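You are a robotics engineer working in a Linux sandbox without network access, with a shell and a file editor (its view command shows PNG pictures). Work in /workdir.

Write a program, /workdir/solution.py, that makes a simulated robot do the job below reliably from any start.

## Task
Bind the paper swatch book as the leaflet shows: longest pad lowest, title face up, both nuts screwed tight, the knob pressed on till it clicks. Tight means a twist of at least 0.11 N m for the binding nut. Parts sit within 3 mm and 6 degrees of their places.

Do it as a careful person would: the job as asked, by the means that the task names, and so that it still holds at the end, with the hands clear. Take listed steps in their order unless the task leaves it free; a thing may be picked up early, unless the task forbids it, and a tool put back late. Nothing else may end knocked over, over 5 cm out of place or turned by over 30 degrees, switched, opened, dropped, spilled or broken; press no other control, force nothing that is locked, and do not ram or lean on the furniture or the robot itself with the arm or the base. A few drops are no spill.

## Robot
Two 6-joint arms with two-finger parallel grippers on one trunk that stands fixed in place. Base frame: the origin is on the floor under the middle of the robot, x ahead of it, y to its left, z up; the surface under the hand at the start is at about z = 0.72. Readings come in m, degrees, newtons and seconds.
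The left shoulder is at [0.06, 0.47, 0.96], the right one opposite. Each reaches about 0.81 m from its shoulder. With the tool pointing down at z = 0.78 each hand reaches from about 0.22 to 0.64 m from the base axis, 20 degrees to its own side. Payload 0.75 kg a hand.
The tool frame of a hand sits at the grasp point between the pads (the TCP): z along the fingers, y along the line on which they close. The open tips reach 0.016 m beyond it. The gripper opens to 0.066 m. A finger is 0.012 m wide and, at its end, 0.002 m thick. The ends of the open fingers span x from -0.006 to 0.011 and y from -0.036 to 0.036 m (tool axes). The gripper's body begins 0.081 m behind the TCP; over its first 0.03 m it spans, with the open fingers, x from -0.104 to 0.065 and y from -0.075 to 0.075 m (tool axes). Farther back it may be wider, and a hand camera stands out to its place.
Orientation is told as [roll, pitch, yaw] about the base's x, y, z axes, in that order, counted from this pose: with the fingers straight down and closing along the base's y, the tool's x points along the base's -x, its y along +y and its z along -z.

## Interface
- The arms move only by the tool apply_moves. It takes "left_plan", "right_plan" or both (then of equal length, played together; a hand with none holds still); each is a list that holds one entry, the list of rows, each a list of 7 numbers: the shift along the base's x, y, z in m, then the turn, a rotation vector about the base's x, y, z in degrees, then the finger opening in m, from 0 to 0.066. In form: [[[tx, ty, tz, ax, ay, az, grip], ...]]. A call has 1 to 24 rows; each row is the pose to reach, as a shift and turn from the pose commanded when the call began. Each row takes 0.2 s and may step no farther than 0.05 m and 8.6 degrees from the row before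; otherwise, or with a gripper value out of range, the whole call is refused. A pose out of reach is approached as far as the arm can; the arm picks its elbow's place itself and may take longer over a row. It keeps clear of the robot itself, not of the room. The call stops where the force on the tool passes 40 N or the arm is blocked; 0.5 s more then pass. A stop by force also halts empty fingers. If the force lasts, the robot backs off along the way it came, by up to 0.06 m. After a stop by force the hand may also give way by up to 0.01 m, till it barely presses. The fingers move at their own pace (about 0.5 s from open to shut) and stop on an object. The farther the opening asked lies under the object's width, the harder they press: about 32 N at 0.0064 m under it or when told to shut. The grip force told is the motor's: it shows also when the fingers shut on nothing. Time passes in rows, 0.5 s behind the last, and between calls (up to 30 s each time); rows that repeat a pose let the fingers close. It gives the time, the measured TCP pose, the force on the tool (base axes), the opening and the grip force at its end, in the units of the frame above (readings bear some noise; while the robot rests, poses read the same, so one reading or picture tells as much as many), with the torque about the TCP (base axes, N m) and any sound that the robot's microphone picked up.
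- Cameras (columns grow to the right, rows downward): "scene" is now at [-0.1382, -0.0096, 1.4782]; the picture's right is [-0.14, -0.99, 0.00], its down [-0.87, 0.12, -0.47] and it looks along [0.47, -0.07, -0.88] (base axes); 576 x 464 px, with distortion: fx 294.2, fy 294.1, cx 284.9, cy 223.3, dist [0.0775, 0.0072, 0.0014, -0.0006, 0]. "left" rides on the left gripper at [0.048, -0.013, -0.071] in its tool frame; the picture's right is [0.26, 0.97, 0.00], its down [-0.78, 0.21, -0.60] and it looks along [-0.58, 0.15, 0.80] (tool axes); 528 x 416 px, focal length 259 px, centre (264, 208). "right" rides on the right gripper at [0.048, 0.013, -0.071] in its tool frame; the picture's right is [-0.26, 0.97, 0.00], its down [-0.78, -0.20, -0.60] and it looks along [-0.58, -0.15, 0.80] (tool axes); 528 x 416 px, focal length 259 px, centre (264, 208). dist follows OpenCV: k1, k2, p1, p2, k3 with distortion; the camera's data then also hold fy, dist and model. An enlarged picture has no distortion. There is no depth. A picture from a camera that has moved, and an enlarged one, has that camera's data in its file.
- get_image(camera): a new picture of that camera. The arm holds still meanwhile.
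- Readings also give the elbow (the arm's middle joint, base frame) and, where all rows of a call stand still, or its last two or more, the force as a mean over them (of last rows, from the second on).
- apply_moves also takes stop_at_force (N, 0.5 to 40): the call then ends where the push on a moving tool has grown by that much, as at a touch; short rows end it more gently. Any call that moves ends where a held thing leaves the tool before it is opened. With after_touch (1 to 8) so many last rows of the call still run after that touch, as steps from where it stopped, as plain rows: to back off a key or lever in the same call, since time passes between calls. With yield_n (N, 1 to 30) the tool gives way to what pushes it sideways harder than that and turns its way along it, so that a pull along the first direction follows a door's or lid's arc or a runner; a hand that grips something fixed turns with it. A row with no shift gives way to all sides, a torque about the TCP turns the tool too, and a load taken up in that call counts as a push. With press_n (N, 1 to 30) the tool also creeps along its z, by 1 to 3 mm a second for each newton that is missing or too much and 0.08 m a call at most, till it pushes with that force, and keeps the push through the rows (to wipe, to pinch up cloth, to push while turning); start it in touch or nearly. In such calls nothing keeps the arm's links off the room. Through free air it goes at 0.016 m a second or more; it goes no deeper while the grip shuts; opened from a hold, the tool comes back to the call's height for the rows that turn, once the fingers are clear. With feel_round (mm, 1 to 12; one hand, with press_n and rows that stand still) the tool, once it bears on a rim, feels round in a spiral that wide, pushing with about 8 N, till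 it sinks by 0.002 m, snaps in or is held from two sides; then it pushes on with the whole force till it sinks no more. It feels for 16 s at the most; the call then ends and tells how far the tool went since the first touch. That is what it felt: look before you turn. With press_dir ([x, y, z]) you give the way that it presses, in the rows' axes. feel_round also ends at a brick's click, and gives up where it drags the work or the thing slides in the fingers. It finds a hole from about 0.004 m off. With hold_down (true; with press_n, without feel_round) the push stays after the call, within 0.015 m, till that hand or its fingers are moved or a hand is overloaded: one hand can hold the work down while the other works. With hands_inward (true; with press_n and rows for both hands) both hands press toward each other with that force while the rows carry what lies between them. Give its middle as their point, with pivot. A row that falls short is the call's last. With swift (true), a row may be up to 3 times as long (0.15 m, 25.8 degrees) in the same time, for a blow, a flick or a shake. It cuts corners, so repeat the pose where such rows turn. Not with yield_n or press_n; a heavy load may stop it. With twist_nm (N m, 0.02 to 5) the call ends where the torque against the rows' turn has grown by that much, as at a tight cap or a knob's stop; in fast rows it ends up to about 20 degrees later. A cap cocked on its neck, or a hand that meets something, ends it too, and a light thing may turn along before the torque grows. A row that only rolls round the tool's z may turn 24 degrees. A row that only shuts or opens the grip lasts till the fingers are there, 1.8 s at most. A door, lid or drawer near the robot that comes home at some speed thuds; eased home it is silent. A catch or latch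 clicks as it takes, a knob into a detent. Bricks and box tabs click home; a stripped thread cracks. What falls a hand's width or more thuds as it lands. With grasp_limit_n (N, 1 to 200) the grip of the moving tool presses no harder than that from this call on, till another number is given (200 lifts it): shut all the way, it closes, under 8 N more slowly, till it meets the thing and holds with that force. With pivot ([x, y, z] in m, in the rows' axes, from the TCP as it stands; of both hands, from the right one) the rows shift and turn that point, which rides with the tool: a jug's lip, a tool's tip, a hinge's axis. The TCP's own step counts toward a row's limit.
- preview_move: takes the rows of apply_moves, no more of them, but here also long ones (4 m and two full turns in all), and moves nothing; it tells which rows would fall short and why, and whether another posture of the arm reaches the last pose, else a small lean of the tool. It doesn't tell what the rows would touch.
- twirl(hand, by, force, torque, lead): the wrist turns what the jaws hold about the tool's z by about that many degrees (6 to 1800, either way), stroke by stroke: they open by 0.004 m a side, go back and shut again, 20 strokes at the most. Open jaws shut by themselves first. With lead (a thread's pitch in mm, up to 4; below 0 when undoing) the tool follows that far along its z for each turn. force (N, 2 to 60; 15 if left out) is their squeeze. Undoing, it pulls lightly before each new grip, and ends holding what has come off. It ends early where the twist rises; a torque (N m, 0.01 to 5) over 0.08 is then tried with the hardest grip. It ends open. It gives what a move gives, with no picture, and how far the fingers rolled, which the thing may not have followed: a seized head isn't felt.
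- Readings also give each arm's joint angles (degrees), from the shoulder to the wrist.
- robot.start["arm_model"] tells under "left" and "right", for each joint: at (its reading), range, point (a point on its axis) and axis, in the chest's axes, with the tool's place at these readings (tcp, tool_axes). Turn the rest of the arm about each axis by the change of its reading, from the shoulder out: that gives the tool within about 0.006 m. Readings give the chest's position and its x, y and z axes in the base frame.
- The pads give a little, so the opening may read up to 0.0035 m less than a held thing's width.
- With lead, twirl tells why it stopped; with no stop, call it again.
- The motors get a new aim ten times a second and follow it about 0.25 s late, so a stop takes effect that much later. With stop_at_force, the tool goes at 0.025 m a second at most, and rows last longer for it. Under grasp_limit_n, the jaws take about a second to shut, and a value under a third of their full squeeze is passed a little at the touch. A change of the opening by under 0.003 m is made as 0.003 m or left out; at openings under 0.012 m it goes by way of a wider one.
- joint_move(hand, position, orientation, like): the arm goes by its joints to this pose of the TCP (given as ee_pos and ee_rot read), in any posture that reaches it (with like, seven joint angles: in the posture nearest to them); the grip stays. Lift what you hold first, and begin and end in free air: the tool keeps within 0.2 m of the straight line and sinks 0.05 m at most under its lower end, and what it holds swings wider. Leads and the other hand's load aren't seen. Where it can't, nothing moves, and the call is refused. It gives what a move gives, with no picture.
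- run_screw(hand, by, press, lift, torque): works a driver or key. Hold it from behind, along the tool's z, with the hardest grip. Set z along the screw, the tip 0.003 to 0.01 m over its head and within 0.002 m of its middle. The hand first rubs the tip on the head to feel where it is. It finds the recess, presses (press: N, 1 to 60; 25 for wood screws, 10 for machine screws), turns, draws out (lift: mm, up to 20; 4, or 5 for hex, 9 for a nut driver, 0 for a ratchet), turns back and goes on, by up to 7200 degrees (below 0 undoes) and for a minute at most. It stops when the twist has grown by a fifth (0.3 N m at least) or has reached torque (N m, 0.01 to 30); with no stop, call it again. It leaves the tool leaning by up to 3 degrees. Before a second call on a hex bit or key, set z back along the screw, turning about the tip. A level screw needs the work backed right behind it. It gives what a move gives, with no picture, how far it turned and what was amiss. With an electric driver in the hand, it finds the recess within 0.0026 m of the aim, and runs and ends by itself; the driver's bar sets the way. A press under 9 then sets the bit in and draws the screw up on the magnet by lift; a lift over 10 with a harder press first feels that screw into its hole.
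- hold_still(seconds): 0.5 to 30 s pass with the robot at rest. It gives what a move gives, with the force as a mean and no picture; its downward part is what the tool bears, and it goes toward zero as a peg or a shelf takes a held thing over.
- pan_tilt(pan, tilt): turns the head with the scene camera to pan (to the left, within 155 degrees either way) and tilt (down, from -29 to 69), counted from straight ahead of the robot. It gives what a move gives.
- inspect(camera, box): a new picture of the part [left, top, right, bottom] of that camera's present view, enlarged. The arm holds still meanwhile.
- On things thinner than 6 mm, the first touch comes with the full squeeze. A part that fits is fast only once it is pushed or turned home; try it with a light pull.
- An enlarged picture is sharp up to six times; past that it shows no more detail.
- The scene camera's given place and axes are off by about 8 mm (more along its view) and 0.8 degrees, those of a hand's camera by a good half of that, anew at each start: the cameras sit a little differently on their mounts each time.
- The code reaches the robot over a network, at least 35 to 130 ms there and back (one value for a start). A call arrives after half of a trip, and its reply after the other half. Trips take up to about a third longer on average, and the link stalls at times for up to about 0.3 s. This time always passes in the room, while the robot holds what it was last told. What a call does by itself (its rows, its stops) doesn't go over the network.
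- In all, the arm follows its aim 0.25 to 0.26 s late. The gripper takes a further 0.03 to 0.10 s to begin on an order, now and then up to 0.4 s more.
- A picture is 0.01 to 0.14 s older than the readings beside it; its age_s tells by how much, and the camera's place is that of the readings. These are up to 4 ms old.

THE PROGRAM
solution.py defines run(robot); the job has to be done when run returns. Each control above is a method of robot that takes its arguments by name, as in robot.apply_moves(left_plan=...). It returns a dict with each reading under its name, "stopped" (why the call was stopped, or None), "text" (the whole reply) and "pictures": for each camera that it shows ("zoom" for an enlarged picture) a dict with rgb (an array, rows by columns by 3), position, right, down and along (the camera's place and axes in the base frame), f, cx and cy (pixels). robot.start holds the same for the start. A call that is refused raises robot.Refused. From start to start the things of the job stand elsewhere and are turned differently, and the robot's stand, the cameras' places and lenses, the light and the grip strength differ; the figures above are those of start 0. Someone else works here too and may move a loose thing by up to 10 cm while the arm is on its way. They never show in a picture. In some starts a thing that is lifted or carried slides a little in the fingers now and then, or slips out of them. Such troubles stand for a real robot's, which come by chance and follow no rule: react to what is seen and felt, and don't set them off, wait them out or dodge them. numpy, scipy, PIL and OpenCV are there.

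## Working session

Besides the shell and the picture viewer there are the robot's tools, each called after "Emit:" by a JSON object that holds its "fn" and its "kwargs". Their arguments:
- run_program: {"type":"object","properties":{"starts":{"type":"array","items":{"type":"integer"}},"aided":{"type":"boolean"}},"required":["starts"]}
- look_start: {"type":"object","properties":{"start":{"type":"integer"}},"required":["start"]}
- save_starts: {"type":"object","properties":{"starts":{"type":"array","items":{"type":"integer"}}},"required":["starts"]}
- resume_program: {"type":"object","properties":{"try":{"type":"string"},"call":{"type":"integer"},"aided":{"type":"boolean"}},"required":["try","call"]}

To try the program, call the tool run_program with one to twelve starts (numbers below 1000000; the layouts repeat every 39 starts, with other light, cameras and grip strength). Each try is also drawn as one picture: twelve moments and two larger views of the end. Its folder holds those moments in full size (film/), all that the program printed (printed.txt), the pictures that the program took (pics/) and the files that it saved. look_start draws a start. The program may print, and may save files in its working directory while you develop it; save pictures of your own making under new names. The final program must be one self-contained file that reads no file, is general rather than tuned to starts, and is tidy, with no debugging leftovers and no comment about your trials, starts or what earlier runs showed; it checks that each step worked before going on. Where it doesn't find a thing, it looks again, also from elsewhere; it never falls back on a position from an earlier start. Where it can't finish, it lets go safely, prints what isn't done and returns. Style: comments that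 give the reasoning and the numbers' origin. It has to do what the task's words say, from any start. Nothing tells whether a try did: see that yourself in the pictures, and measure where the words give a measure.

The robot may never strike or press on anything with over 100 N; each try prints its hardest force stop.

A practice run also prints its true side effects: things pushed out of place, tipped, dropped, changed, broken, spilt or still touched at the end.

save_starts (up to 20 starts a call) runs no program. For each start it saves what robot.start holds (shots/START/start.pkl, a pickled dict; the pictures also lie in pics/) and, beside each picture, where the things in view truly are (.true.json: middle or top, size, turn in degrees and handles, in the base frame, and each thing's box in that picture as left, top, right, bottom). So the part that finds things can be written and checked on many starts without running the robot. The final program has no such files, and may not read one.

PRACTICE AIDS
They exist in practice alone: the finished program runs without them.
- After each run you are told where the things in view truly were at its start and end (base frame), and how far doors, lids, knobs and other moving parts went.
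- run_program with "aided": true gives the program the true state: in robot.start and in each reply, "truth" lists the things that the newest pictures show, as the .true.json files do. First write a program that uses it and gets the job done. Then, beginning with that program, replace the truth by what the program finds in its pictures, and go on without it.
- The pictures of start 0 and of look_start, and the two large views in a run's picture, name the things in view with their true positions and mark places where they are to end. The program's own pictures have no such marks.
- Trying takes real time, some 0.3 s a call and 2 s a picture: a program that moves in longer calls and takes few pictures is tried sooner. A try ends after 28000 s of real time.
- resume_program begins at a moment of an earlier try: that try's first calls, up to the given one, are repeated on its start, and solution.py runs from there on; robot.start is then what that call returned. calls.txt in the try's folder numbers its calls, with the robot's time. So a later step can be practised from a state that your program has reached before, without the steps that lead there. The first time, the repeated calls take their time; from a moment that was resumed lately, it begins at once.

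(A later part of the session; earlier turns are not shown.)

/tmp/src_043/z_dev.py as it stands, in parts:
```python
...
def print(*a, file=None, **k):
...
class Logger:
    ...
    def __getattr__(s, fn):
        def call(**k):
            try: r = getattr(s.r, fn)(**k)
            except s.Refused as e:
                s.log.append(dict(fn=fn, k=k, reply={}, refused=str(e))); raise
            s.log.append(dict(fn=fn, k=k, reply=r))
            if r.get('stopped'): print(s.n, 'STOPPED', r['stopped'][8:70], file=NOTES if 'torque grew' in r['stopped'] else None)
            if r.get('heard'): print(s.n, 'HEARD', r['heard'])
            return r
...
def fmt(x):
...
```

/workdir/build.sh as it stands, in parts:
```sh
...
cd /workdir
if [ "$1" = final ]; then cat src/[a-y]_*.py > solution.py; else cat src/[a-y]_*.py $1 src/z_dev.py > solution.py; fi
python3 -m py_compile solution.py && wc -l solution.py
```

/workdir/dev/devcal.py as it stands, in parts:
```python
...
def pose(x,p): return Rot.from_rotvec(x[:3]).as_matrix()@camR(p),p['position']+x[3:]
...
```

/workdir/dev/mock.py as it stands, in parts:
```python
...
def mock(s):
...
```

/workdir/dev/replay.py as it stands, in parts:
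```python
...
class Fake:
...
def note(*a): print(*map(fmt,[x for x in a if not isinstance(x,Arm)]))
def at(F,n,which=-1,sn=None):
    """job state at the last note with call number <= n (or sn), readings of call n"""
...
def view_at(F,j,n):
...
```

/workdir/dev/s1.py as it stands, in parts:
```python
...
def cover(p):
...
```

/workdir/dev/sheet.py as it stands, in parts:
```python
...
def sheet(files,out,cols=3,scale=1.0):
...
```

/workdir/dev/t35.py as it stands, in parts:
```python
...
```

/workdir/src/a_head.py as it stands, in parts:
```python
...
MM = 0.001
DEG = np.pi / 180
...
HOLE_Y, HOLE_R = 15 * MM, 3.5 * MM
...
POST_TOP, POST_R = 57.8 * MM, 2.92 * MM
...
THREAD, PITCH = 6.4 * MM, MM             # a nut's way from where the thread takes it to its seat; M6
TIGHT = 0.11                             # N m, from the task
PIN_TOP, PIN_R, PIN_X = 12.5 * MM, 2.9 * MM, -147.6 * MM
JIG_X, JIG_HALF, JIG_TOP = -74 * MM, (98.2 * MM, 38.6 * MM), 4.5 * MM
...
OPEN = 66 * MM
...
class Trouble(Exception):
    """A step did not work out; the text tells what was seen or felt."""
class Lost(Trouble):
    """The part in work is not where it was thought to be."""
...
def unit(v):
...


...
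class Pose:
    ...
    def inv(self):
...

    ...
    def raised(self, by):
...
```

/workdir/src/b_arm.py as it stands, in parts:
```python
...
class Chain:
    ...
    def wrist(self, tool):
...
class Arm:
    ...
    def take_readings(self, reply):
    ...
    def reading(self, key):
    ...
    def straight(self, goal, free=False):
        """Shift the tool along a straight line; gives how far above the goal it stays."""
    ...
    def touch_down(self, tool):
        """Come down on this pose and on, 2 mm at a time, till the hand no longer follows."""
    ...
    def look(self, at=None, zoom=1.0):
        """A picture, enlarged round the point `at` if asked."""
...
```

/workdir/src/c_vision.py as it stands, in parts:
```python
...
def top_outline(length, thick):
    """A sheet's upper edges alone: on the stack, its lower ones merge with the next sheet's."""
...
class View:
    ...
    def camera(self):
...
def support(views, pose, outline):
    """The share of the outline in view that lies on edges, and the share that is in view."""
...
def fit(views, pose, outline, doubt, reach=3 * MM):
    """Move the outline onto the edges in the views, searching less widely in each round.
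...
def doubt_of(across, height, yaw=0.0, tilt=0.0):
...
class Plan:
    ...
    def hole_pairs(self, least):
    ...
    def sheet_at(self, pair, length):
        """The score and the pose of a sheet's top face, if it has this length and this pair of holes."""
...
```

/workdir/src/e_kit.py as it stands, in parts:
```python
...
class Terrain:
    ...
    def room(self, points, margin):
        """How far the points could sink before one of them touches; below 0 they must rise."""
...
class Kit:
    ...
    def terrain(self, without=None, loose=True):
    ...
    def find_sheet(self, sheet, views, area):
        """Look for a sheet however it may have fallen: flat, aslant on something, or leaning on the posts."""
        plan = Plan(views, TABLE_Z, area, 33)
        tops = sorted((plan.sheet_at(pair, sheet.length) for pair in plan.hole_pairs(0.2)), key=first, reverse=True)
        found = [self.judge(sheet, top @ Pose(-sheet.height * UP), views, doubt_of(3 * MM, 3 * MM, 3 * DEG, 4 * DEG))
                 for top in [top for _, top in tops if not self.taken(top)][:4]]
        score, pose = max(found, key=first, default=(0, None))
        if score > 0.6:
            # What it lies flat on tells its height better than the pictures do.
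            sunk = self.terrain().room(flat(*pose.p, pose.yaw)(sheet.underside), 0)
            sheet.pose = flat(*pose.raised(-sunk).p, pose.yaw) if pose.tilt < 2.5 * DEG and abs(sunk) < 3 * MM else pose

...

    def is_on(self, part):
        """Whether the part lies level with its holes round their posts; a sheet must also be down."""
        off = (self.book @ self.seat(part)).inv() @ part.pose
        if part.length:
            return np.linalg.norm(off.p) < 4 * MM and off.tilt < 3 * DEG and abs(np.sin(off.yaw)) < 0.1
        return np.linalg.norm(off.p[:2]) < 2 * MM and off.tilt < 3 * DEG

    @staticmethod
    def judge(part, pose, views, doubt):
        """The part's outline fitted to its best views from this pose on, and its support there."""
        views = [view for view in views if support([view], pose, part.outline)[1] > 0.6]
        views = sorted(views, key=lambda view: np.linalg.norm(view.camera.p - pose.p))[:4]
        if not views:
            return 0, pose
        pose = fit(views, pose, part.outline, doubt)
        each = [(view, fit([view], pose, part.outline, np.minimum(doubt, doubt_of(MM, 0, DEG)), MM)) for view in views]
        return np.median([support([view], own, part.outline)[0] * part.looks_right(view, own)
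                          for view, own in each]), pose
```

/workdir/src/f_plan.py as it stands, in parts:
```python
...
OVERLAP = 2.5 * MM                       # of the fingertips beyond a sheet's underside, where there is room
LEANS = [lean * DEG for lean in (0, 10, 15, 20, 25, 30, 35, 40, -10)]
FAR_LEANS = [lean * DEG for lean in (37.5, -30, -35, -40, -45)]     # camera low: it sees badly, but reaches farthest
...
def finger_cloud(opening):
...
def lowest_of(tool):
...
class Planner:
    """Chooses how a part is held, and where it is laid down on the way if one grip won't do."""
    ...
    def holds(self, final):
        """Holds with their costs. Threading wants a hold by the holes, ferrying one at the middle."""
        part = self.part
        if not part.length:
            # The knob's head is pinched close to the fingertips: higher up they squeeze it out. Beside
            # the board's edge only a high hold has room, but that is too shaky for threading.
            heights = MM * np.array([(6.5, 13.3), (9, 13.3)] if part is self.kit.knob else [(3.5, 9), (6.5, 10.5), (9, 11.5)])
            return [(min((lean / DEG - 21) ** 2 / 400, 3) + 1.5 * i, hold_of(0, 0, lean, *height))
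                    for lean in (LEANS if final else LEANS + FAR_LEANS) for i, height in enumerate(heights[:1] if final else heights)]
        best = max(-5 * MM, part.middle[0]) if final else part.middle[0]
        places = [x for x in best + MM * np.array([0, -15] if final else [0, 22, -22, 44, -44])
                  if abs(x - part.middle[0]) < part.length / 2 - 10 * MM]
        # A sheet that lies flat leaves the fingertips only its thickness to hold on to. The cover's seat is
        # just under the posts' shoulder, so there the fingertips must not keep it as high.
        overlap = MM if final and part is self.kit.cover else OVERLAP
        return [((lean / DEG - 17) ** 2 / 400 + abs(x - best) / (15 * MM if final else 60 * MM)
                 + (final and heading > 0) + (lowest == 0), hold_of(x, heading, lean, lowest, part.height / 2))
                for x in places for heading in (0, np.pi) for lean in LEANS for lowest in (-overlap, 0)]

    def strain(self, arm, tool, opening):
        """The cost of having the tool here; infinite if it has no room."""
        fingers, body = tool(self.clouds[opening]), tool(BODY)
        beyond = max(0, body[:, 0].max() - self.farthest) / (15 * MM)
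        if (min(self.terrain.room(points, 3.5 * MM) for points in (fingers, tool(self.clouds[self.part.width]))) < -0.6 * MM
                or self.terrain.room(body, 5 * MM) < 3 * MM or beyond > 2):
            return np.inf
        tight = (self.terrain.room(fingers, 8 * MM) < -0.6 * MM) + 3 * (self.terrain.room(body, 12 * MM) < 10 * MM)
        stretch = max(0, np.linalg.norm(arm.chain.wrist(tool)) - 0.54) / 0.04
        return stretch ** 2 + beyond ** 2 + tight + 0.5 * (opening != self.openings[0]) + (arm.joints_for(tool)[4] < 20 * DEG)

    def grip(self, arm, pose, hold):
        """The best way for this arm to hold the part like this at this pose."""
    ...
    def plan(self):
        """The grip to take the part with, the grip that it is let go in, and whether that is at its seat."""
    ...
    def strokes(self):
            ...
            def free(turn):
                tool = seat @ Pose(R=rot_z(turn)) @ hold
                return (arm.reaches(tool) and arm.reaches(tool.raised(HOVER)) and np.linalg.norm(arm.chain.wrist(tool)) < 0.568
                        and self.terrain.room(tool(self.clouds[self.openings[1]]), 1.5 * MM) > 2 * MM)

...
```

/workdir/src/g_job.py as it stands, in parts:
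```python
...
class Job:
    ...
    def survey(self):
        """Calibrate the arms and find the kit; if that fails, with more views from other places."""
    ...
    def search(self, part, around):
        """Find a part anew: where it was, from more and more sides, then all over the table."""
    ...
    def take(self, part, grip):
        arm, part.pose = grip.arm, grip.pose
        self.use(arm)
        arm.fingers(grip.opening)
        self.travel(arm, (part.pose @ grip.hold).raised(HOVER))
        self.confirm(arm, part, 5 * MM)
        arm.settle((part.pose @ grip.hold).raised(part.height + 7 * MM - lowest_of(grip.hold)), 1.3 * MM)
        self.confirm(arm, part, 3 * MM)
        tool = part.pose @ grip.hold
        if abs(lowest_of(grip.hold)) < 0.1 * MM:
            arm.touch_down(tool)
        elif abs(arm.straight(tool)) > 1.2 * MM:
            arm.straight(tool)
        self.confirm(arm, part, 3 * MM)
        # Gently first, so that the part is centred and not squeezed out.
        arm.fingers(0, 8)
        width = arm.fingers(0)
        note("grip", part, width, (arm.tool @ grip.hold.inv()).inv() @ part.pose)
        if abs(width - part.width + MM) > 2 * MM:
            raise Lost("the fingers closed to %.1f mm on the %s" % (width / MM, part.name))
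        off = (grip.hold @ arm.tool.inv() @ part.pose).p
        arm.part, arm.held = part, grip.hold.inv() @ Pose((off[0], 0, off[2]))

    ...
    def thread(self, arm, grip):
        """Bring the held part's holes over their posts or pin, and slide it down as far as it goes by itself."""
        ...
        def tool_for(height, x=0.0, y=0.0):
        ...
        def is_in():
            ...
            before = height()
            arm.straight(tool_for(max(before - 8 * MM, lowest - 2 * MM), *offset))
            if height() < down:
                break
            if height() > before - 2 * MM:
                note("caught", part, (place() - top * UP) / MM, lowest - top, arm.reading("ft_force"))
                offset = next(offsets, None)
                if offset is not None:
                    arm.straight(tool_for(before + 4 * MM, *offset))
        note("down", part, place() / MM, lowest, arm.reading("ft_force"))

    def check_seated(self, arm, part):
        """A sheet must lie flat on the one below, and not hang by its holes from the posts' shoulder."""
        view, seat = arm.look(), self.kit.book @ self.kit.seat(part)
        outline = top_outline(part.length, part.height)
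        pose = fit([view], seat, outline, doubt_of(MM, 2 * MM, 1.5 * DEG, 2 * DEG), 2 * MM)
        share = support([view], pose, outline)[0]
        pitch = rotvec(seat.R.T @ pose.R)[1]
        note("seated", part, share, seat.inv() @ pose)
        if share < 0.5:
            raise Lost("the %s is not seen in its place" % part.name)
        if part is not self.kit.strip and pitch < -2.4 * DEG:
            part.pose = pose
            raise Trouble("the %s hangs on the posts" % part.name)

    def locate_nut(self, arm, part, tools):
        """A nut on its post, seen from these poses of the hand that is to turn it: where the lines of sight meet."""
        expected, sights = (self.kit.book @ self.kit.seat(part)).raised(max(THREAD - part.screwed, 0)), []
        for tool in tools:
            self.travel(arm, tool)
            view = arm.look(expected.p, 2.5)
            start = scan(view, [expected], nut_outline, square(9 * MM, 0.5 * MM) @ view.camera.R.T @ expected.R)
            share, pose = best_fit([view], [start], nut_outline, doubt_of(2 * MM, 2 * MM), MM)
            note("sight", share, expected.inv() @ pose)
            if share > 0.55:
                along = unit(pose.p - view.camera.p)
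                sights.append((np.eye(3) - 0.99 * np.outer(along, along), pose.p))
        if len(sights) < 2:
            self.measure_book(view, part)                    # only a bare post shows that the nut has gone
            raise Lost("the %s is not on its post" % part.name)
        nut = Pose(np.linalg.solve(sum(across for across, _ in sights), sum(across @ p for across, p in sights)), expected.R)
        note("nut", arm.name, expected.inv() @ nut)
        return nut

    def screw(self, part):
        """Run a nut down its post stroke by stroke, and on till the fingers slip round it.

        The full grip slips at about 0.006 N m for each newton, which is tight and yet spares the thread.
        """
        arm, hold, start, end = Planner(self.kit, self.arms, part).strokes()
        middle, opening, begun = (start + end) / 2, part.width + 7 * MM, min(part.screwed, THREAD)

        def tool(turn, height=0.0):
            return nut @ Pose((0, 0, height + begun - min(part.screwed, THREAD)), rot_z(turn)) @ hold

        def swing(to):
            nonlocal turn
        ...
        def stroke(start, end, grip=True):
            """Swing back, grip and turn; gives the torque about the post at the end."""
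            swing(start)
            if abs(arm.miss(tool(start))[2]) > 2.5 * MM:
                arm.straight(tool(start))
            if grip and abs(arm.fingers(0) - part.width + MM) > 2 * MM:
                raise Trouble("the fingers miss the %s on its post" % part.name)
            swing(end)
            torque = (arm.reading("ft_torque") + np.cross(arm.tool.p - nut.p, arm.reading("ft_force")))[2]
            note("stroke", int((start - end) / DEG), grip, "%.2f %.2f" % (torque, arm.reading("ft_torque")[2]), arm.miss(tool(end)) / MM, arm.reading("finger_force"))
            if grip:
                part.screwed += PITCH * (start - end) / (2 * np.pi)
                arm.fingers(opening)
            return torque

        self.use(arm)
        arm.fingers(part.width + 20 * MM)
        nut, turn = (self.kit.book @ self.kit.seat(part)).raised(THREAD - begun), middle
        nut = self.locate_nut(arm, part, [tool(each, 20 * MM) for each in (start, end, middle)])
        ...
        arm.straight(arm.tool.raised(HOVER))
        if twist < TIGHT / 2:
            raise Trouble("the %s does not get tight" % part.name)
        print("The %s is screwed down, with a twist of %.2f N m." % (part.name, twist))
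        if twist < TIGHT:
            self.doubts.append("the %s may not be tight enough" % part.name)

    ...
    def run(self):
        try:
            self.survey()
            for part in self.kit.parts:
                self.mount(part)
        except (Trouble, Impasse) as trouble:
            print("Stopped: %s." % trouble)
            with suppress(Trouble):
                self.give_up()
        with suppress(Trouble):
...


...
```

View /workdir/v.png

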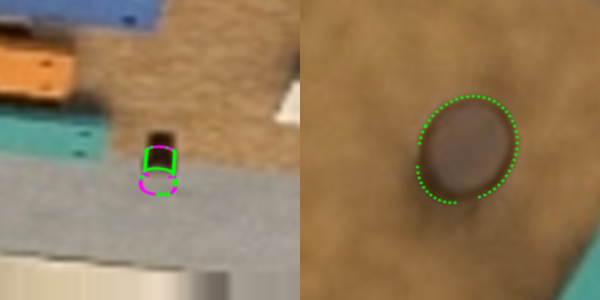

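```bash
cd /workdir && python3 - <<'EOF'
def sub(f,a,b,n=1):
    s=open(f).read(); assert s.count(a)>=1,(f,a[:50]); s=s.replace(a,b) if n==0 else s.replace(a,b,n); open(f,'w').write(s)
sub('src/e_kit.py',"views = [view for view in views if support([view], pose, part.outline)[1] > 0.6]","views = [view for view in views if unit(view.camera.p - pose.p)[2] > 0.55 and support([view], pose, part.outline)[1] > 0.6]")
sub('src/g_job.py','''            self.survey()
            for part in self.kit.parts:
''','''            self.survey()
            for part in self.kit.parts:
                if not part.pose:                            # found now, it will not be run into
                    with suppress(Trouble, Impasse):
                        self.search(part, None)
            for part in self.kit.parts:
''')
EOF
grep -h "seated" runs/04[13]*/notes.txt | awk '{print $3}' | sort | uniq -c | head -0; grep -h "seated front" runs/04[13]*/notes.txt | cut -c1-70; grep  "^3[56][0-9] \|^37[0-3] \|^4[2-5][0-9] " runs/043_start3/notes.txt | grep -v "confirm\|plan\|held\|hover" | cut -c1-100; python3 dev/t35.py 043_start3 366 372 front 0 | cut -c1-120;  python3 dev/t35.py 043_start3 440 446 strip 0 | cut -c1-120
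```

```text
400 seated front  0.99 [-0.4 -0.8 -1.3|-0.3 -0.8 0.1]
499 seated front  1.00 [0.8 1.0 0.2|-0.4 0.2 0.5]
498 seated front  1.00 [-0.1 1.0 2.7|0.3 -2.4 -0.7]
459 seated front  1.00 [0.4 0.5 -0.2|-0.6 1.5 0.2]
456 seated front  1.00 [0.6 0.5 0.4|0.1 -0.6 -0.1]
372 seated front  0.90 [0.4 0.8 1.9|0.9 -2.6 -0.7]
400 seated front  1.00 [0.2 0.6 1.3|-0.4 -0.6 -0.2]
450 seated front  1.00 [0.3 0.1 0.2|0.3 -0.6 0.1]
408 seated front  0.99 [0.2 0.2 0.4|0.9 -0.8 0.5]
458 seated front  1.00 [0.7 0.4 0.5|0.1 -0.5 -0.1]
354 grip front  51.0mm [-1.6 -0.3 0.8|-0.1 0.0 -0.1]
357 book front  [511.0 -22.8 725.8|-0.0 -0.0 0.3] 0.87 1.00
363 touched [ 0.5 -0.6 -1.2] [-2.3, -3.4, 3.5]
364 pushed [-0.8 -0.6 -4.1] [-1.4, -0.8, 3.0]
364 entered front  True [-0.8 -0.6 -4.1] [-1.4, -0.8, 3.0]
367 caught front  [ 0.5  0.5 -12.5] -14.8mm [-3.7, -4.2, 6.2]
369 down front  [0.6 1. 2.9] 1.9mm [-4.7, -6.3, 4.4]
372 seated front  0.90 [0.4 0.8 1.9|0.9 -2.6 -0.7]
431 touched [ 0.3 -0.1 -2.6] [1.5, -1.5, 3.0]
431 entered spine  True [ 0.3 -0.1 -2.6] [1.5, -1.5, 3.0]
433 caught spine  [ 2.2 -3.4 2.7] -11.4mm [-11.1, 14.7, 3.4]
435 caught spine  [ 0.9 -1.3 -4.7] -11.4mm [-12.6, 19.1, 4.4]
438 caught spine  [ 2.2 -2.4 -0.5] -11.4mm [1.1, -2.2, 8.9]
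441 caught spine  [ 2.8 -2.4 -0.8] -11.4mm [1.3, -2.8, 8.8]
446 caught spine  [ 2.1 -2.2 -1.6] -11.4mm [3.1, -6.1, 11.0]
449 caught spine  [ 1.4 -1.3 -1.9] -11.4mm [-13.2, 18.1, 5.3]
453 caught spine  [ 2.6 -3.4 -0.5] -11.4mm [-2.5, 2.0, 6.6]
456 caught spine  [ 2.1 -3.6 -1. ] -11.4mm [4.0, -7.5, 9.8]
456 down spine  [ 2.1 -3.6 12.7] 2.3mm [4.0, -7.5, 9.8]
459 seated spine  1.00 [1.6 -2.7 14.0|-0.5 -0.2 -0.2]
459 fitted spine 
366 r [507.4 -22.6 771.4] F [-2.2, -2.3, 5.9] w51.0 fro[493, -25, 776] t0 y-90 
367 r [507.4 -22.5 771.4] F [-3.7, -4.2, 6.2] w51.0 fro[493, -25, 776] t0 y-90 
368 r [506.2 -23.7 770.9] F [2.6, 4.0, -3.2] w51.0 fro[492, -26, 775] t1 y-90 
369 r [507.5 -22.  770.1] F [-4.7, -6.3, 4.4] w51.0 fro[493, -25, 775] t0 y-90 
370 r [506.9 -22.7 767.1] F [-8.6, -10.5, 2.5] w61.2 fro[493, -25, 772] t0 y-90 
371 r [507.8 -20.6 796.9] F [8.4, 11.3, -4.0] w61.2 fro[493, -25, 772] t0 y-90 
372 get_image fro[493, -25, 772] t0 y-90
440 l [509.9 -20.6 774.9] F [-6.7, 8.9, 2.7] w51.3 spi[514, -24, 780] t5 y-90 
441 l [513.3 -23.7 782.5] F [1.3, -2.8, 8.8] w51.3 spi[517, -27, 787] t4 y-90 
442 l [511.3 -23.9 790.3] F [-7.4, 11.0, 0.4] w51.3 spi[515, -27, 795] t4 y-89 
443 l [510.2 -22.9 784.4] F [8.8, -12.9, -2.4] w51.3 spi[514, -26, 789] t5 y-90 
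444 l [510.8 -22.  782.3] F [-12.9, 19.5, 6.0] w51.3 spi[515, -26, 787] t5 y-90 
445 l [510.6 -22.1 776.3] F [1.1, -1.0, 2.0] w51.3 spi[514, -26, 781] t5 y-90 
446 l [512.6 -23.4 781.7] F [3.1, -6.1, 11.0] w51.3 spi[516, -27, 787] t4 y-90 
```

```bash
cd /workdir && cat > dev/t40.py <<'EOF'
exec(open('/workdir/dev/mock.py').read().split("if __name__")[0])
# planned legs for all sheets of a layout: * marks a shallow hold
for s in map(int,sys.argv[1:]):
    K,arms=mock(s); out=''; t0=time.time()
    for p in K.sheets:
        for leg in range(3):
            try: take,give,last=Planner(K,arms,p).plan()
            except Impasse as e: out+=' FAIL'; break
            if not last or leg or lowest_of(take.hold)>-1e-4: out+=' %s%s%.1f%s'%(p.name[:3] if not leg else '',take.arm.name[0]+'*'*int(lowest_of(take.hold)>-1e-4),take.cost+give.cost,'' if last else '>%.0f'%(give.pose.p[2]*1e3))
            p.pose=give.pose
            if last: break
        p.fitted=True
    print(s,np.int32(K.book.p[:2]*1e3),out,'%.0fs'%(time.time()-t0),flush=True)
EOF
(timeout 500 python3 dev/t40.py 7 31 4 > /tmp/o1 &) ; timeout 500 python3 dev/t40.py 36 0 3; sleep 5; cat /tmp/o1
```

```text
36 [514 -25]  spil*1.8 1s
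0 [ 464 -125]  142l0.2>735 r0.0 118l0.1>747 r0.0 94 l0.0>739 r0.0 spil0.0>739 r0.0 11s
3 [514 -25]  spil*1.8 1s
```

```bash
cd /workdir && cat /tmp/o1; grep "plan spine" runs/043_start3/notes.txt; python3 dev/t35.py 043_start3 429 438 strip 0 | cut -c1-120;  python3 dev/t35.py 043_start3 456 486 strip 0 | cut -c1-120 | awk 'NR<5 || NR%4==0'; cat dev/t38.py; python3 dev/t38.py 043_start3 429 436 l
```

```text
7 [464 -75]  142l0.0>729 r*1.0 118l0.1>747 r0.0 94 l0.0>739 r0.0 86 l0.1>739 r0.0 spil0.0>739 r0.6 23s
400 plan spine  l(565,200,738 y2|x1 h0 l35 lo-2.5 o66 c0.0) l(511,-23,772 y0|x1 h0 l35 lo-2.5 o66 c1.7)
429 l [510.1 -20.6 786. ] F [-1.0, 1.5, -2.3] w51.3 spi[514, -24, 790] t6 y-90 
430 l [511.3 -21.8 787.1] F [-8.5, 13.0, 1.0] w51.3 spi[515, -25, 792] t5 y-90 
431 l [510.8 -21.4 780.7] F [1.5, -1.5, 3.0] w51.3 spi[514, -25, 785] t5 y-90 
432 l [510.6 -22.9 776.6] F [0.1, -0.3, 3.2] w51.3 spi[514, -26, 781] t5 y-90 
433 l [512.7 -24.7 786. ] F [-11.1, 14.7, 3.4] w51.3 spi[516, -28, 790] t5 y-90 
434 l [510.2 -20.7 778.2] F [12.1, -16.9, -5.0] w51.3 spi[514, -24, 782] t6 y-90 
435 l [511.4 -22.6 778.6] F [-12.6, 19.1, 4.4] w51.3 spi[515, -26, 783] t5 y-90 
436 l [510.3 -20.9 781.2] F [11.9, -15.4, -4.0] w51.3 spi[514, -24, 785] t6 y-90 
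437 l [510.5 -21.2 778. ] F [-11.6, 17.4, 4.7] w51.3 spi[514, -25, 783] t5 y-90 
438 l [512.7 -23.7 782.8] F [1.1, -2.2, 8.9] w51.3 spi[516, -27, 788] t4 y-90 
456 l [512.6 -24.9 782.3] F [4.0, -7.5, 9.8] w51.3 spi[516, -28, 788] t3 y-90 
457 l [512.6 -24.7 783.1] F [0.3, 0.1, -0.6] w61.4 spi[516, -28, 788] t0 y-90 
458 l [511.6 -24.  810. ] F [4.4, -6.3, -4.8] w61.4 spi[516, -28, 788] t0 y-90 
459 get_image spi[516, -28, 788] t0 y-90
463 r [ 479.  -107.2  763.3] F [-1.4, -1.1, 1.8] w29.0 spi[516, -28, 788] t0 y-90 
467 r [ 479.2 -108.7  748.2] F [-1.7, -2.8, 2.2] w29.0 spi[516, -28, 788] t0 y-90 
471 get_image spi[516, -28, 788] t0 y-90
475 r [497.5 -22.  791.2] F [-2.0, -3.4, 1.7] w14.5 spi[516, -28, 788] t2 y-90 
479 r [508.4  -3.3 791.7] F [-2.6, -2.8, 1.9] w14.5 spi[515, -25, 775] t0 y-90 
483 r [500.1 -21.9 795. ] F [9.1, 10.0, -3.6] w14.7 spi[515, -25, 775] t0 y-90 
exec(open('/workdir/dev/replay.py').read())
np.set_printoptions(precision=1,suppress=True,linewidth=220)
F=Fake(sys.argv[1],False); a,b=int(sys.argv[2]),int(sys.argv[3]); base=F.L[0]['base']
j=at(F,a); arm=j.arms[sys.argv[4]=='r']; N=F.L[0]['notes']; cmd=arm.chain.forward(arm.command); print(arm.lag/DEG, arm.chain.range.T/DEG)
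n0=max(k for k,_,_ in N if k<=a)
for n in range(n0+1,b+1):
    e=F.L[n-base]; r=e['reply']; k=e['k']
    if 'left_ee_pos' not in r: continue
    arm.take_readings(r)
    if e['fn']=='joint_move':
        if k['hand']==arm.name: cmd=Pose(k['position'],Rotation.from_euler('xyz',k['orientation'],degrees=True).as_matrix()@DOWN)
    elif arm.name+'_plan' in k:
        row=np.array(k[arm.name+'_plan'][0][-1]); cmd=Pose(cmd.p+row[:3],rot(row[3:6]*DEG)@cmd.R)
    qc=arm.chain.inverse(cmd)
    if n>=a: print(n,len(k.get(arm.name+'_plan',[[]])[0]),'q',arm.q/DEG,'cmd-q',(qc-arm.q)/DEG,'tip',arm.tool(TIPS)*1e3,'w%.3f'%np.linalg.norm(arm.chain.wrist(cmd)),'J',np.array(r[arm.name+'_joint angles'])[[0,1,3,4,5,6]])
[[-0.2 -2.2 -0.7 -0.1 -0.1 -0.2]
 [ 0.2 -0.5 -0.3 -0.1 -0.1  0.1]] [[-175. -104.    2. -175. -105. -175.]
 [ 175.   70.  178.  175.  126.  175.]]
429 3 q [  55.4   69.    28.3  -26.    65.5 -118.5] cmd-q [-0.1 -1.8 -1.4 -0.   0.4 -0.4] tip [510.1 -20.6 786. ] w0.600 J [  55.4   68.8   28.8  -26.    65.2 -118.4]
430 2 q [  55.4   68.9   28.4  -26.2   65.  -118.3] cmd-q [ 0.  -0.6 -1.3  0.   0.3 -0.2] tip [511.3 -21.8 787.1] w0.600 J [  55.4   68.8   28.6  -26.2   64.9 -118.3]
431 2 q [  55.4   69.6   28.1  -26.2   64.9 -118.3] cmd-q [-0.  -0.6 -0.5 -0.1  0.1 -0.1] tip [510.8 -21.4 780.7] w0.600 J [  55.4   69.5   28.3  -26.2   64.8 -118.3]
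432 3 q [  55.4   69.9   28.2  -25.9   64.1 -118. ] cmd-q [ 0.1 -0.3 -0.6 -0.4  0.2  0.3] tip [510.6 -22.9 776.6] w0.600 J [  55.4   69.9   28.4  -26.    64.1 -117.9]
433 2 q [  55.4   69.6   27.2  -26.    64.7 -117.9] cmd-q [-0.2 -1.2  0.4 -0.4 -0.7  0.3] tip [512.7 -24.7 786. ] w0.600 J [  55.4   69.6   27.4  -26.    64.6 -117.9]
434 2 q [  55.3   69.5   28.8  -25.9   64.5 -118.4] cmd-q [ 0.  -2.  -1.2 -0.2  0.5  0.3] tip [510.2 -20.7 778.2] w0.600 J [  55.4   69.5   28.7  -26.    64.5 -118.3]
435 3 q [  55.3   69.9   28.   -26.    64.3 -118. ] cmd-q [ 0.1  0.  -0.9 -0.4 -0.2  0.4] tip [511.4 -22.6 778.6] w0.600 J [  55.4   69.7   28.3  -26.1   64.2 -118. ]
436 2 q [  55.4   69.8   27.6  -25.9   65.4 -118.3] cmd-q [ 0.3 -2.7  0.4 -0.3 -0.5  0.3] tip [510.3 -20.9 781.2] w0.599 J [  55.4   69.5   28.1  -26.    65.2 -118.2]
```

```bash
cd /workdir && python3 - <<'EOF'
def sub(f,a,b,n=1):
    s=open(f).read(); assert s.count(a)>=1,(f,a[:50]); s=s.replace(a,b) if n==0 else s.replace(a,b,n); open(f,'w').write(s)
F='src/f_plan.py'; E='src/e_kit.py'; G='src/g_job.py'
sub(F,'''        stretch = max(0, np.linalg.norm(arm.chain.wrist(tool)) - 0.54) / 0.04
        return stretch ** 2 + beyond ** 2''','''        wrist = np.linalg.norm(arm.chain.wrist(tool))
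        stretch = (max(0, wrist - 0.54) / 0.04) ** 2 + (max(0, wrist - STRETCHED) / 0.007) ** 2
        return stretch + beyond ** 2''')
sub(F,"np.linalg.norm(arm.chain.wrist(tool)) < 0.568","np.linalg.norm(arm.chain.wrist(tool)) < STRETCHED")
sub(F,"LEANS = [","STRETCHED = 0.568                        # shoulder to wrist: beyond this, the joints' friction spoils small moves\nLEANS = [")
sub(F,"+ (final and heading > 0) + (lowest == 0)","+ (final and heading > 0) + 2.5 * (lowest == 0)")
s=open(E).read()
a=s.index('    def is_on'); b=s.index('    @staticmethod\n    def judge')
s=s[:a]+'''    def is_on(self, part):
        """Whether the part is where only the posts or the pin can have let it come. A sheet must also be down."""
        off, marks = (self.book @ self.seat(part)).inv() @ part.pose, np.array([(0, 0, 0), part.middle])
        # Hanging from the posts' shoulder would tilt the cover by 4 degrees, and each pad by 7 or more.
        return (np.linalg.norm((off(marks) - marks)[:, :3 if part.length else 2], axis=1).max() < 7 * MM
                and off.tilt < (2.4 if part is self.cover else 5) * DEG)

'''+s[b:]
s=s.replace('''        tops = sorted((plan.sheet_at(pair, sheet.length) for pair in plan.hole_pairs(0.2)), key=first, reverse=True)
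''','''        threaded = [self.book([(0, HOLE_Y, z), (0, -HOLE_Y, z)]) for z in np.arange(self.seat(sheet).p[2], POST_TOP, 2 * MM)]
        tops = sorted((plan.sheet_at(pair, sheet.length) for pair in plan.hole_pairs(0.2) + threaded), key=first, reverse=True)
''')
open(E,'w').write(s)
s=open(G).read()
a=s.index('    def check_seated'); b=s.index('    def locate_nut')
s=s[:a]+'''    def check_seated(self, arm, part):
        """A sheet must lie flat on the one below. One view tells that only roughly; in doubt, more will."""
        view, seat = arm.look(), self.kit.book @ self.kit.seat(part)
        outline = top_outline(part.length, part.height)
        part.pose = fit([view], seat, outline, doubt_of(MM, 2 * MM, 1.5 * DEG, 2 * DEG), 2 * MM)
        note("seated", part, support([view], part.pose, outline)[0], seat.inv() @ part.pose)
        if support([view], part.pose, outline)[0] < 0.5 or not self.kit.is_on(part):
            raise Lost("the %s does not seem to lie flat in its place" % part.name)

'''+s[b:]
s=s.replace('''                    arm.straight(tool_for(before + 4 * MM, *offset))
''','''                    arm.straight(tool_for(min(before + 4 * MM, top - 3 * MM), *offset))
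        if not is_in():
            raise Trouble("the %s has come off the posts" % part.name)
''')
s=s.replace('''        if twist < TIGHT / 2:
            raise Trouble("the %s does not get tight" % part.name)
        print("The %s is screwed down, with a twist of %.2f N m." % (part.name, twist))
        if twist < TIGHT:
''','''        if twist < 0.03:
            raise Trouble("the %s still turns freely" % part.name)
        print("The %s is down. Twist: %.2f N m by the motors, %.2f N m by the grip." % (part.name, twist, SLIP * squeeze))
        if max(twist, SLIP * squeeze) < TIGHT:
''')
s=s.replace('''            if grip:
                part.screwed +=''','''            if grip:
                squeeze = arm.reading("finger_force")
                part.screwed +=''')
s=s.replace('''            """Swing back, grip and turn; gives the torque about the post at the end."""
''','''            """Swing back, grip and turn; gives the torque about the post at the end."""
            nonlocal squeeze
''')
s=s.replace("nut, turn = (self.kit.book @ self.kit.seat(part)).raised(THREAD - begun), middle","nut, turn, squeeze = (self.kit.book @ self.kit.seat(part)).raised(THREAD - begun), middle, 0")
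s=s.replace('''        """Run a nut down its post stroke by stroke, and on till the fingers slip round it.

        The full grip slips at about 0.006 N m for each newton, which is tight and yet spares the thread.
        """''','''        """Run a nut down its post stroke by stroke, and on till the fingers slip round it.

        The twist at which the full grip slips is tight, and yet spares the thread.
        """''')
open(G,'w').write(s)
sub('src/a_head.py','PIN_TOP, PIN_R',"SLIP = 0.0057                            # N m per N of grip: the nut's diameter times the pads' friction\nPIN_TOP, PIN_R")
EOF
cat > /tmp/t11.py <<'EOF'
exec(open('/workdir/dev/replay.py').read())
F=Fake('043_start7'); j=at(F,511); V=[]
for n in (518,520,525,530,535):
    r=[e['reply'] for e in F.L[:n] if 'left_ee_pos' in e['reply']][-1]
    for a in j.arms: a.take_readings(r)
    V.append(view_at(F,j,n))
k=j.kit; s=k.cover; s.pose=k.strip.pose=None; s.fitted=False; area=np.array([.468,-.07])+[[-.16],[.16]]
for vs in (V[:3],V[:2]+V[3:4],V):
    s.pose=None; k.find_sheet(s,vs,area); print(s.pose and (fmt(s.pose),k.is_on(s)),fmt(k.book@k.seat(s)))
s=k.strip; k.cover.fitted=True
k.find_sheet(s,V[:3],area); print(fmt(s.pose),k.is_on(s))
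for run in ('043_start3','043_start2','043_start4','041_start8'):
    import re
    T=[np.array(re.findall(r'-?\d+\.\d',l.split('[')[-1]),float) for l in open('/workdir/runs/%s/notes.txt'%run) if ' seated ' in l]
    print(run,np.array([np.hypot(*t[3:5]) for t in T]),np.array([np.linalg.norm(t[:3]) for t in T]))
EOF
python3 /tmp/t11.py; (timeout 3000 python3 dev/t40.py $(seq 0 2 38) > /tmp/m0 2>&1 &) ; (timeout 3000 python3 dev/t40.py $(seq 1 2 38) > /tmp/m1 2>&1 &) ; sleep 400; cat /tmp/m0 /tmp/m1
```

```text
('[468.4 -69.5 783.1|3.6 -17.6 0.9]', np.False_) [468.2 -70.0 771.0|-0.0 -0.0 0.6]
('[468.6 -69.4 783.1|4.6 -17.6 1.2]', np.False_) [468.2 -70.0 771.0|-0.0 -0.0 0.6]
('[468.4 -69.5 783.1|3.6 -17.6 0.9]', np.False_) [468.2 -70.0 771.0|-0.0 -0.0 0.6]
[469.1 -69.4 783.3|3.2 -28.8 2.3] False
043_start3 [2.4  0.76 0.51 0.45 0.41 0.71 1.43 0.36 0.73 2.75 0.72 0.54] [ 1.98  1.5   1.76  1.85  1.48  1.85  2.58  1.32  1.99  2.1   1.45 14.35]
043_start2 [0.36 1.   0.36 0.45 0.54 1.3  0.92 0.3  0.32 0.61 3.2 ] [1.88 2.36 1.42 1.85 2.02 2.16 2.52 1.85 2.35 0.88 2.84]
043_start4 [0.71 0.86 0.22 0.58 0.72 4.6  0.5  0.5  0.64 0.67 1.68] [2.33 1.45 0.9  1.85 2.04 1.51 1.47 1.27 1.69 0.37 2.21]
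041_start8 [0.54 0.94 1.13 0.73 0.73 4.2  0.98 0.63 0.54 1.62 0.78] [0.73 0.97 0.7  1.64 1.93 1.33 1.47 0.78 1.61 0.67 1.03]
0 [ 464 -125]  142l0.2>735 r0.0 118l0.1>747 r0.0 94 l0.0>739 r0.0 86 r0.5>729 r0.0 spil0.0>739 r0.0 15s
2 [464 -75]  142l0.1>735 r0.0 118l0.1>747 r0.0 94 l0.0>739 r0.0 86 l0.1>739 r0.0 spil0.0>739 r0.7 26s
4 [464 -75]  142l0.0>735 r0.0 118l0.1>747 r0.0 94 l0.0>739 r0.0 86 l0.1>739 r0.0 spil0.0>739 r0.7 27s
6 [ 464 -125]  142l0.2>735 r0.0 118l0.1>747 r0.0 94 l0.0>739 r0.0 86 r0.5>729 r0.0 spil0.0>739 r0.0 16s
8 [464 -75]  142l0.0>735 r0.0 118l0.1>747 r0.0 94 l0.0>739 r0.0 86 l0.1>739 r0.0 spil0.0>739 r0.7 27s
10 [ 464 -175]  118l0.0>739 r0.2 94 l0.0>739 r0.0 spil0.3>739 r0.2 14s
12 [464 -75]  142l0.0>735 r0.0 118l0.1>747 r0.0 94 l0.0>739 r0.0 86 l0.1>739 r0.0 spil0.0>739 r0.7 27s
14 [464 -75]  142l0.0>735 r0.0 118l0.1>747 r0.0 94 l0.0>739 r0.0 86 l0.1>739 r0.0 spil0.0>739 r0.7 25s
16 [464 -75]  142l0.0>735 r0.0 118l0.1>747 r0.0 94 l0.0>739 r0.0 86 l0.1>739 r0.0 spil0.0>739 r0.7 25s
18 [464 -75]  142l0.0>735 r0.0 118l0.1>747 r0.0 94 l0.0>739 r0.0 86 l0.1>739 r0.0 spil0.0>739 r0.7 25s
20 [514 -25]  118l0.0>747 r0.3 110l0.1>751 r0.3 94 l0.0>739 r0.6 spil0.0>729 r*0.3 33s
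22 [ 514 -125]  142l0.7>735 r0.0 118l0.1>747 r0.0 94 l0.0>739 r0.0 86 l*0.8>739 r0.0 spil0.3>739 r0.0 14s
24 [464 -75]  142l0.1>735 r*0.0 118l0.1>747 r0.0 94 l0.0>739 r0.0 86 l0.1>739 r0.0 spil0.0>739 r0.7 28s
26 [514 -25]  142l0.0>735 r0.3 118l0.0>747 r0.3 110l0.1>751 r0.3 94 l0.0>739 r0.7 spil0.0>729 r*0.3 31s
28 [464 -75]  142l0.0>735 r0.0 118l0.1>747 r0.0 94 l0.0>739 r0.0 86 l0.1>739 r0.0 spil0.0>739 r0.7 28s
30 [ 514 -125]  142l0.7>735 r0.0 118l0.1>747 r0.0 94 l0.0>739 r0.0 86 l*0.8>739 r0.0 spil0.3>739 r0.0 15s
32 [464 -75]  142l0.0>735 r0.0 118l0.1>747 r0.0 94 l0.0>739 r0.0 86 l0.1>739 r0.0 spil0.0>739 r0.7 25s
1 [464 -75]  142l0.1>735 r0.0 118l0.1>747 r0.0 94 l0.0>739 r0.0 86 l0.1>739 r0.0 spil0.0>739 r0.7 27s
3 [514 -25]  142l0.0>735 r0.3 118l0.0>747 r0.3 110l0.1>751 r0.3 94 l0.0>739 r0.7 spil0.0>729 r*0.3 27s
5 [464 -75]  142l0.0>735 r0.0 118l0.1>747 r0.0 94 l0.0>739 r0.0 86 l0.1>739 r0.0 spil0.0>739 r0.7 26s
7 [464 -75]  142l0.0>729 r*2.7 118l0.1>747 r0.0 94 l0.0>739 r0.0 86 l0.1>739 r0.0 spil0.0>739 r0.7 31s
9 [ 514 -125]  142l0.7>735 r0.0 118l0.1>747 r0.0 94 l0.0>739 r0.0 86 l*0.9>739 r0.0 spil0.3>739 r0.0 15s
11 [ 464 -175]  118l0.0>739 r0.2 94 l0.0>739 r0.0 spil0.3>739 r0.2 12s
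13 [514 -75]  142l0.1>735 r0.0 118l0.1>747 r0.0 94 l0.0>739 r0.1 86 l0.4>739 r0.1 spil0.0>739 r0.4 18s
15 [464 -75]  142l0.0>735 r0.0 118l0.1>747 r0.0 94 l0.0>739 r0.0 86 l0.1>739 r0.0 spil0.0>739 r0.7 24s
17 [464 -75]  142l0.0>735 r0.0 118l0.1>747 r0.0 94 l0.0>739 r0.0 86 l0.1>739 r0.0 spil0.0>739 r0.7 27s
19 [464 -75]  142l0.0>735 r0.0 118l0.0>747 r0.0 94 l0.0>739 r0.0 86 l0.1>739 r0.0 spil0.0>739 r0.7 25s
21 [514 -75]  142l0.1>735 r0.0 118l0.1>747 r0.0 94 l0.0>739 r0.1 86 l0.4>739 r0.1 spil0.0>739 r0.4 19s
23 [ 514 -125]  142l0.7>735 r0.0 118l0.1>747 r0.0 94 l0.0>739 r0.0 86 l*0.9>739 r0.0 spil0.3>739 r0.0 15s
25 [ 514 -125]  142l0.7>735 r0.0 118l0.1>747 r0.0 94 l0.0>739 r0.0 86 l*0.9>739 r0.0 spil0.3>739 r0.0 12s
27 [ 464 -125]  142l0.2>735 r0.0 118l0.1>747 r0.0 94 l0.0>739 r0.0 86 r0.5>739 r0.0 spil0.0>739 r0.0 15s
29 [ 514 -125]  142l0.8>735 r0.0 118l0.2>747 r0.0 94 l0.0>739 r0.0 86 l*0.9>739 r0.0 spil0.3>739 r0.0 15s
31 [514 -75]  142l0.1>735 r0.0 118l0.1>747 r0.0 94 l0.0>739 r0.1 86 l0.4>739 r0.1 spil0.0>739 r0.4 17s
33 [514 -25]  142l0.0>735 r0.3 118l0.0>747 r0.3 110l0.1>751 r0.3 94 l0.0>739 r0.7 spil0.0>729 r*0.3 26s
35 [464 -75]  142l0.0>735 r0.0 118l0.0>747 r0.0 94 l0.0>739 r0.0 86 l0.1>739 r0.0 spil0.0>739 r0.7 25s
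37 [ 514 -125]  142l0.5>729 r*2.5 118l0.1>747 r0.0 94 l0.0>739 r0.0 86 l*0.9>739 r0.0 spil0.3>739 r0.0 16s
```

```bash
cd /workdir && python3 - <<'EOF'
def sub(f,a,b,n=1):
    s=open(f).read(); assert s.count(a)>=1,(f,a[:50]); s=s.replace(a,b) if n==0 else s.replace(a,b,n); open(f,'w').write(s)
G='src/g_job.py'
sub(G,'''        if abs(lowest_of(grip.hold)) < 0.1 * MM:
            arm.touch_down(tool)''','''        if part.length and self.kit.terrain(without=part).room(tool(finger_cloud(grip.opening)), 0) < MM:
            arm.touch_down(tool)                             # a sheet that lies flat needs all the depth there is''')
Z='src/z_dev.py'
sub(Z,"            try: r = getattr(s.r, fn)(**k)\n","            try: r = HOOK(s.r, fn, k) if 'HOOK' in globals() else getattr(s.r, fn)(**k)\n")
EOF
cat > dev/drop.py <<'EOF'

# practice only: drops carried parts at random, to try out the recovery
DROPS = dict(rate=1 / 60, done=set(), rows=0, rng=None)
def HOOK(robot, fn, k):
    D = DROPS
    if D['rng'] is None: D['rng'] = np.random.default_rng(int(abs(robot.start['pictures']['left']['rgb'].astype(int).sum())))
    arm = JOB.active if 'JOB' in globals() else None
    if fn != 'apply_moves' or not arm or not arm.part or arm.name + '_plan' not in k:
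        if not arm or not arm.part: D['rows'] = 0
        return getattr(robot, fn)(**k)
    rows = k[arm.name + '_plan'][0]
    for i, row in enumerate(rows):
        D['rows'] += 1
        moving = np.linalg.norm(np.subtract(row, rows[i - 1] if i else 0)[:3]) > 3 * MM
        if D['rows'] > 3 and moving and i < 19 and arm.part.name not in D['done'] and D['rng'].random() < D['rate'] * (1 if arm.part.length else 1.5):
            D['done'].add(arm.part.name)
            wide = min(OPEN, arm.part.width + 9 * MM)
            r = robot.apply_moves(**{arm.name + '_plan': [rows[:i + 1] + [row[:6] + [wide]] * 2 + [row[:6] + [0]] * 3]})
            r = dict(r); r['stopped'] = r['stopped'] or 'stopped on purpose: drop of the ' + arm.part.name
            return r
    return getattr(robot, fn)(**k)
EOF
./build.sh dev/drop.py; cat > dev/t41.py <<'EOF'
import pickle,sys,glob,numpy as np
# the true end state of runs
for d in sorted(sum((glob.glob('/workdir/runs/'+a+'*') for a in sys.argv[1:]),[])):
    try: L=pickle.load(open(d+'/log.pkl','rb'))
    except Exception: print(d,'no log'); continue
    T=[e['reply']['truth'] for e in L if e['reply'].get('truth')]
    T=max(T[-4:],key=len) if T else []
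    b=[t for t in T if t['name']=='posted back cover']
    z=lambda w:[round(t['centre'][2]*1e3)-700 for t in T if w in t['name'] and 'centre' in t]
    print(d.split('/')[-1],len(L),'pads',z('swatch pad'),'cover',z('front cover'),'strip',z('strip'),'nuts',z('nut'),'knob',z('knob'))
EOF
python3 dev/t41.py 043
```

```text
1710 solution.py
043_start12 113 pads [37, 41, 41, 41, 41, 41, 41, 41, 41] cover [40] strip [40] nuts [26] knob []
043_start2 1022 pads [37, 41, 45, 49, 53, 57, 61, 65, 69] cover [72] strip [75] nuts [83, 83] knob [43]
043_start3 983 pads [37, 41, 45, 49, 53, 57, 61, 65, 69] cover [72] strip [75] nuts [83] knob [44]
043_start4 906 pads [37, 41, 45, 49, 53, 57, 61, 65, 69] cover [72] strip [75] nuts [83, 83] knob [43]
043_start6 493 pads [37, 41, 45, 49, 52, 56, 60, 64, 68] cover [72] strip [75] nuts [89] knob [37]
043_start7 627 pads [37, 41, 45, 49, 52, 56, 60, 64, 68] cover [72] strip [85] nuts [26, 26] knob [37]
```

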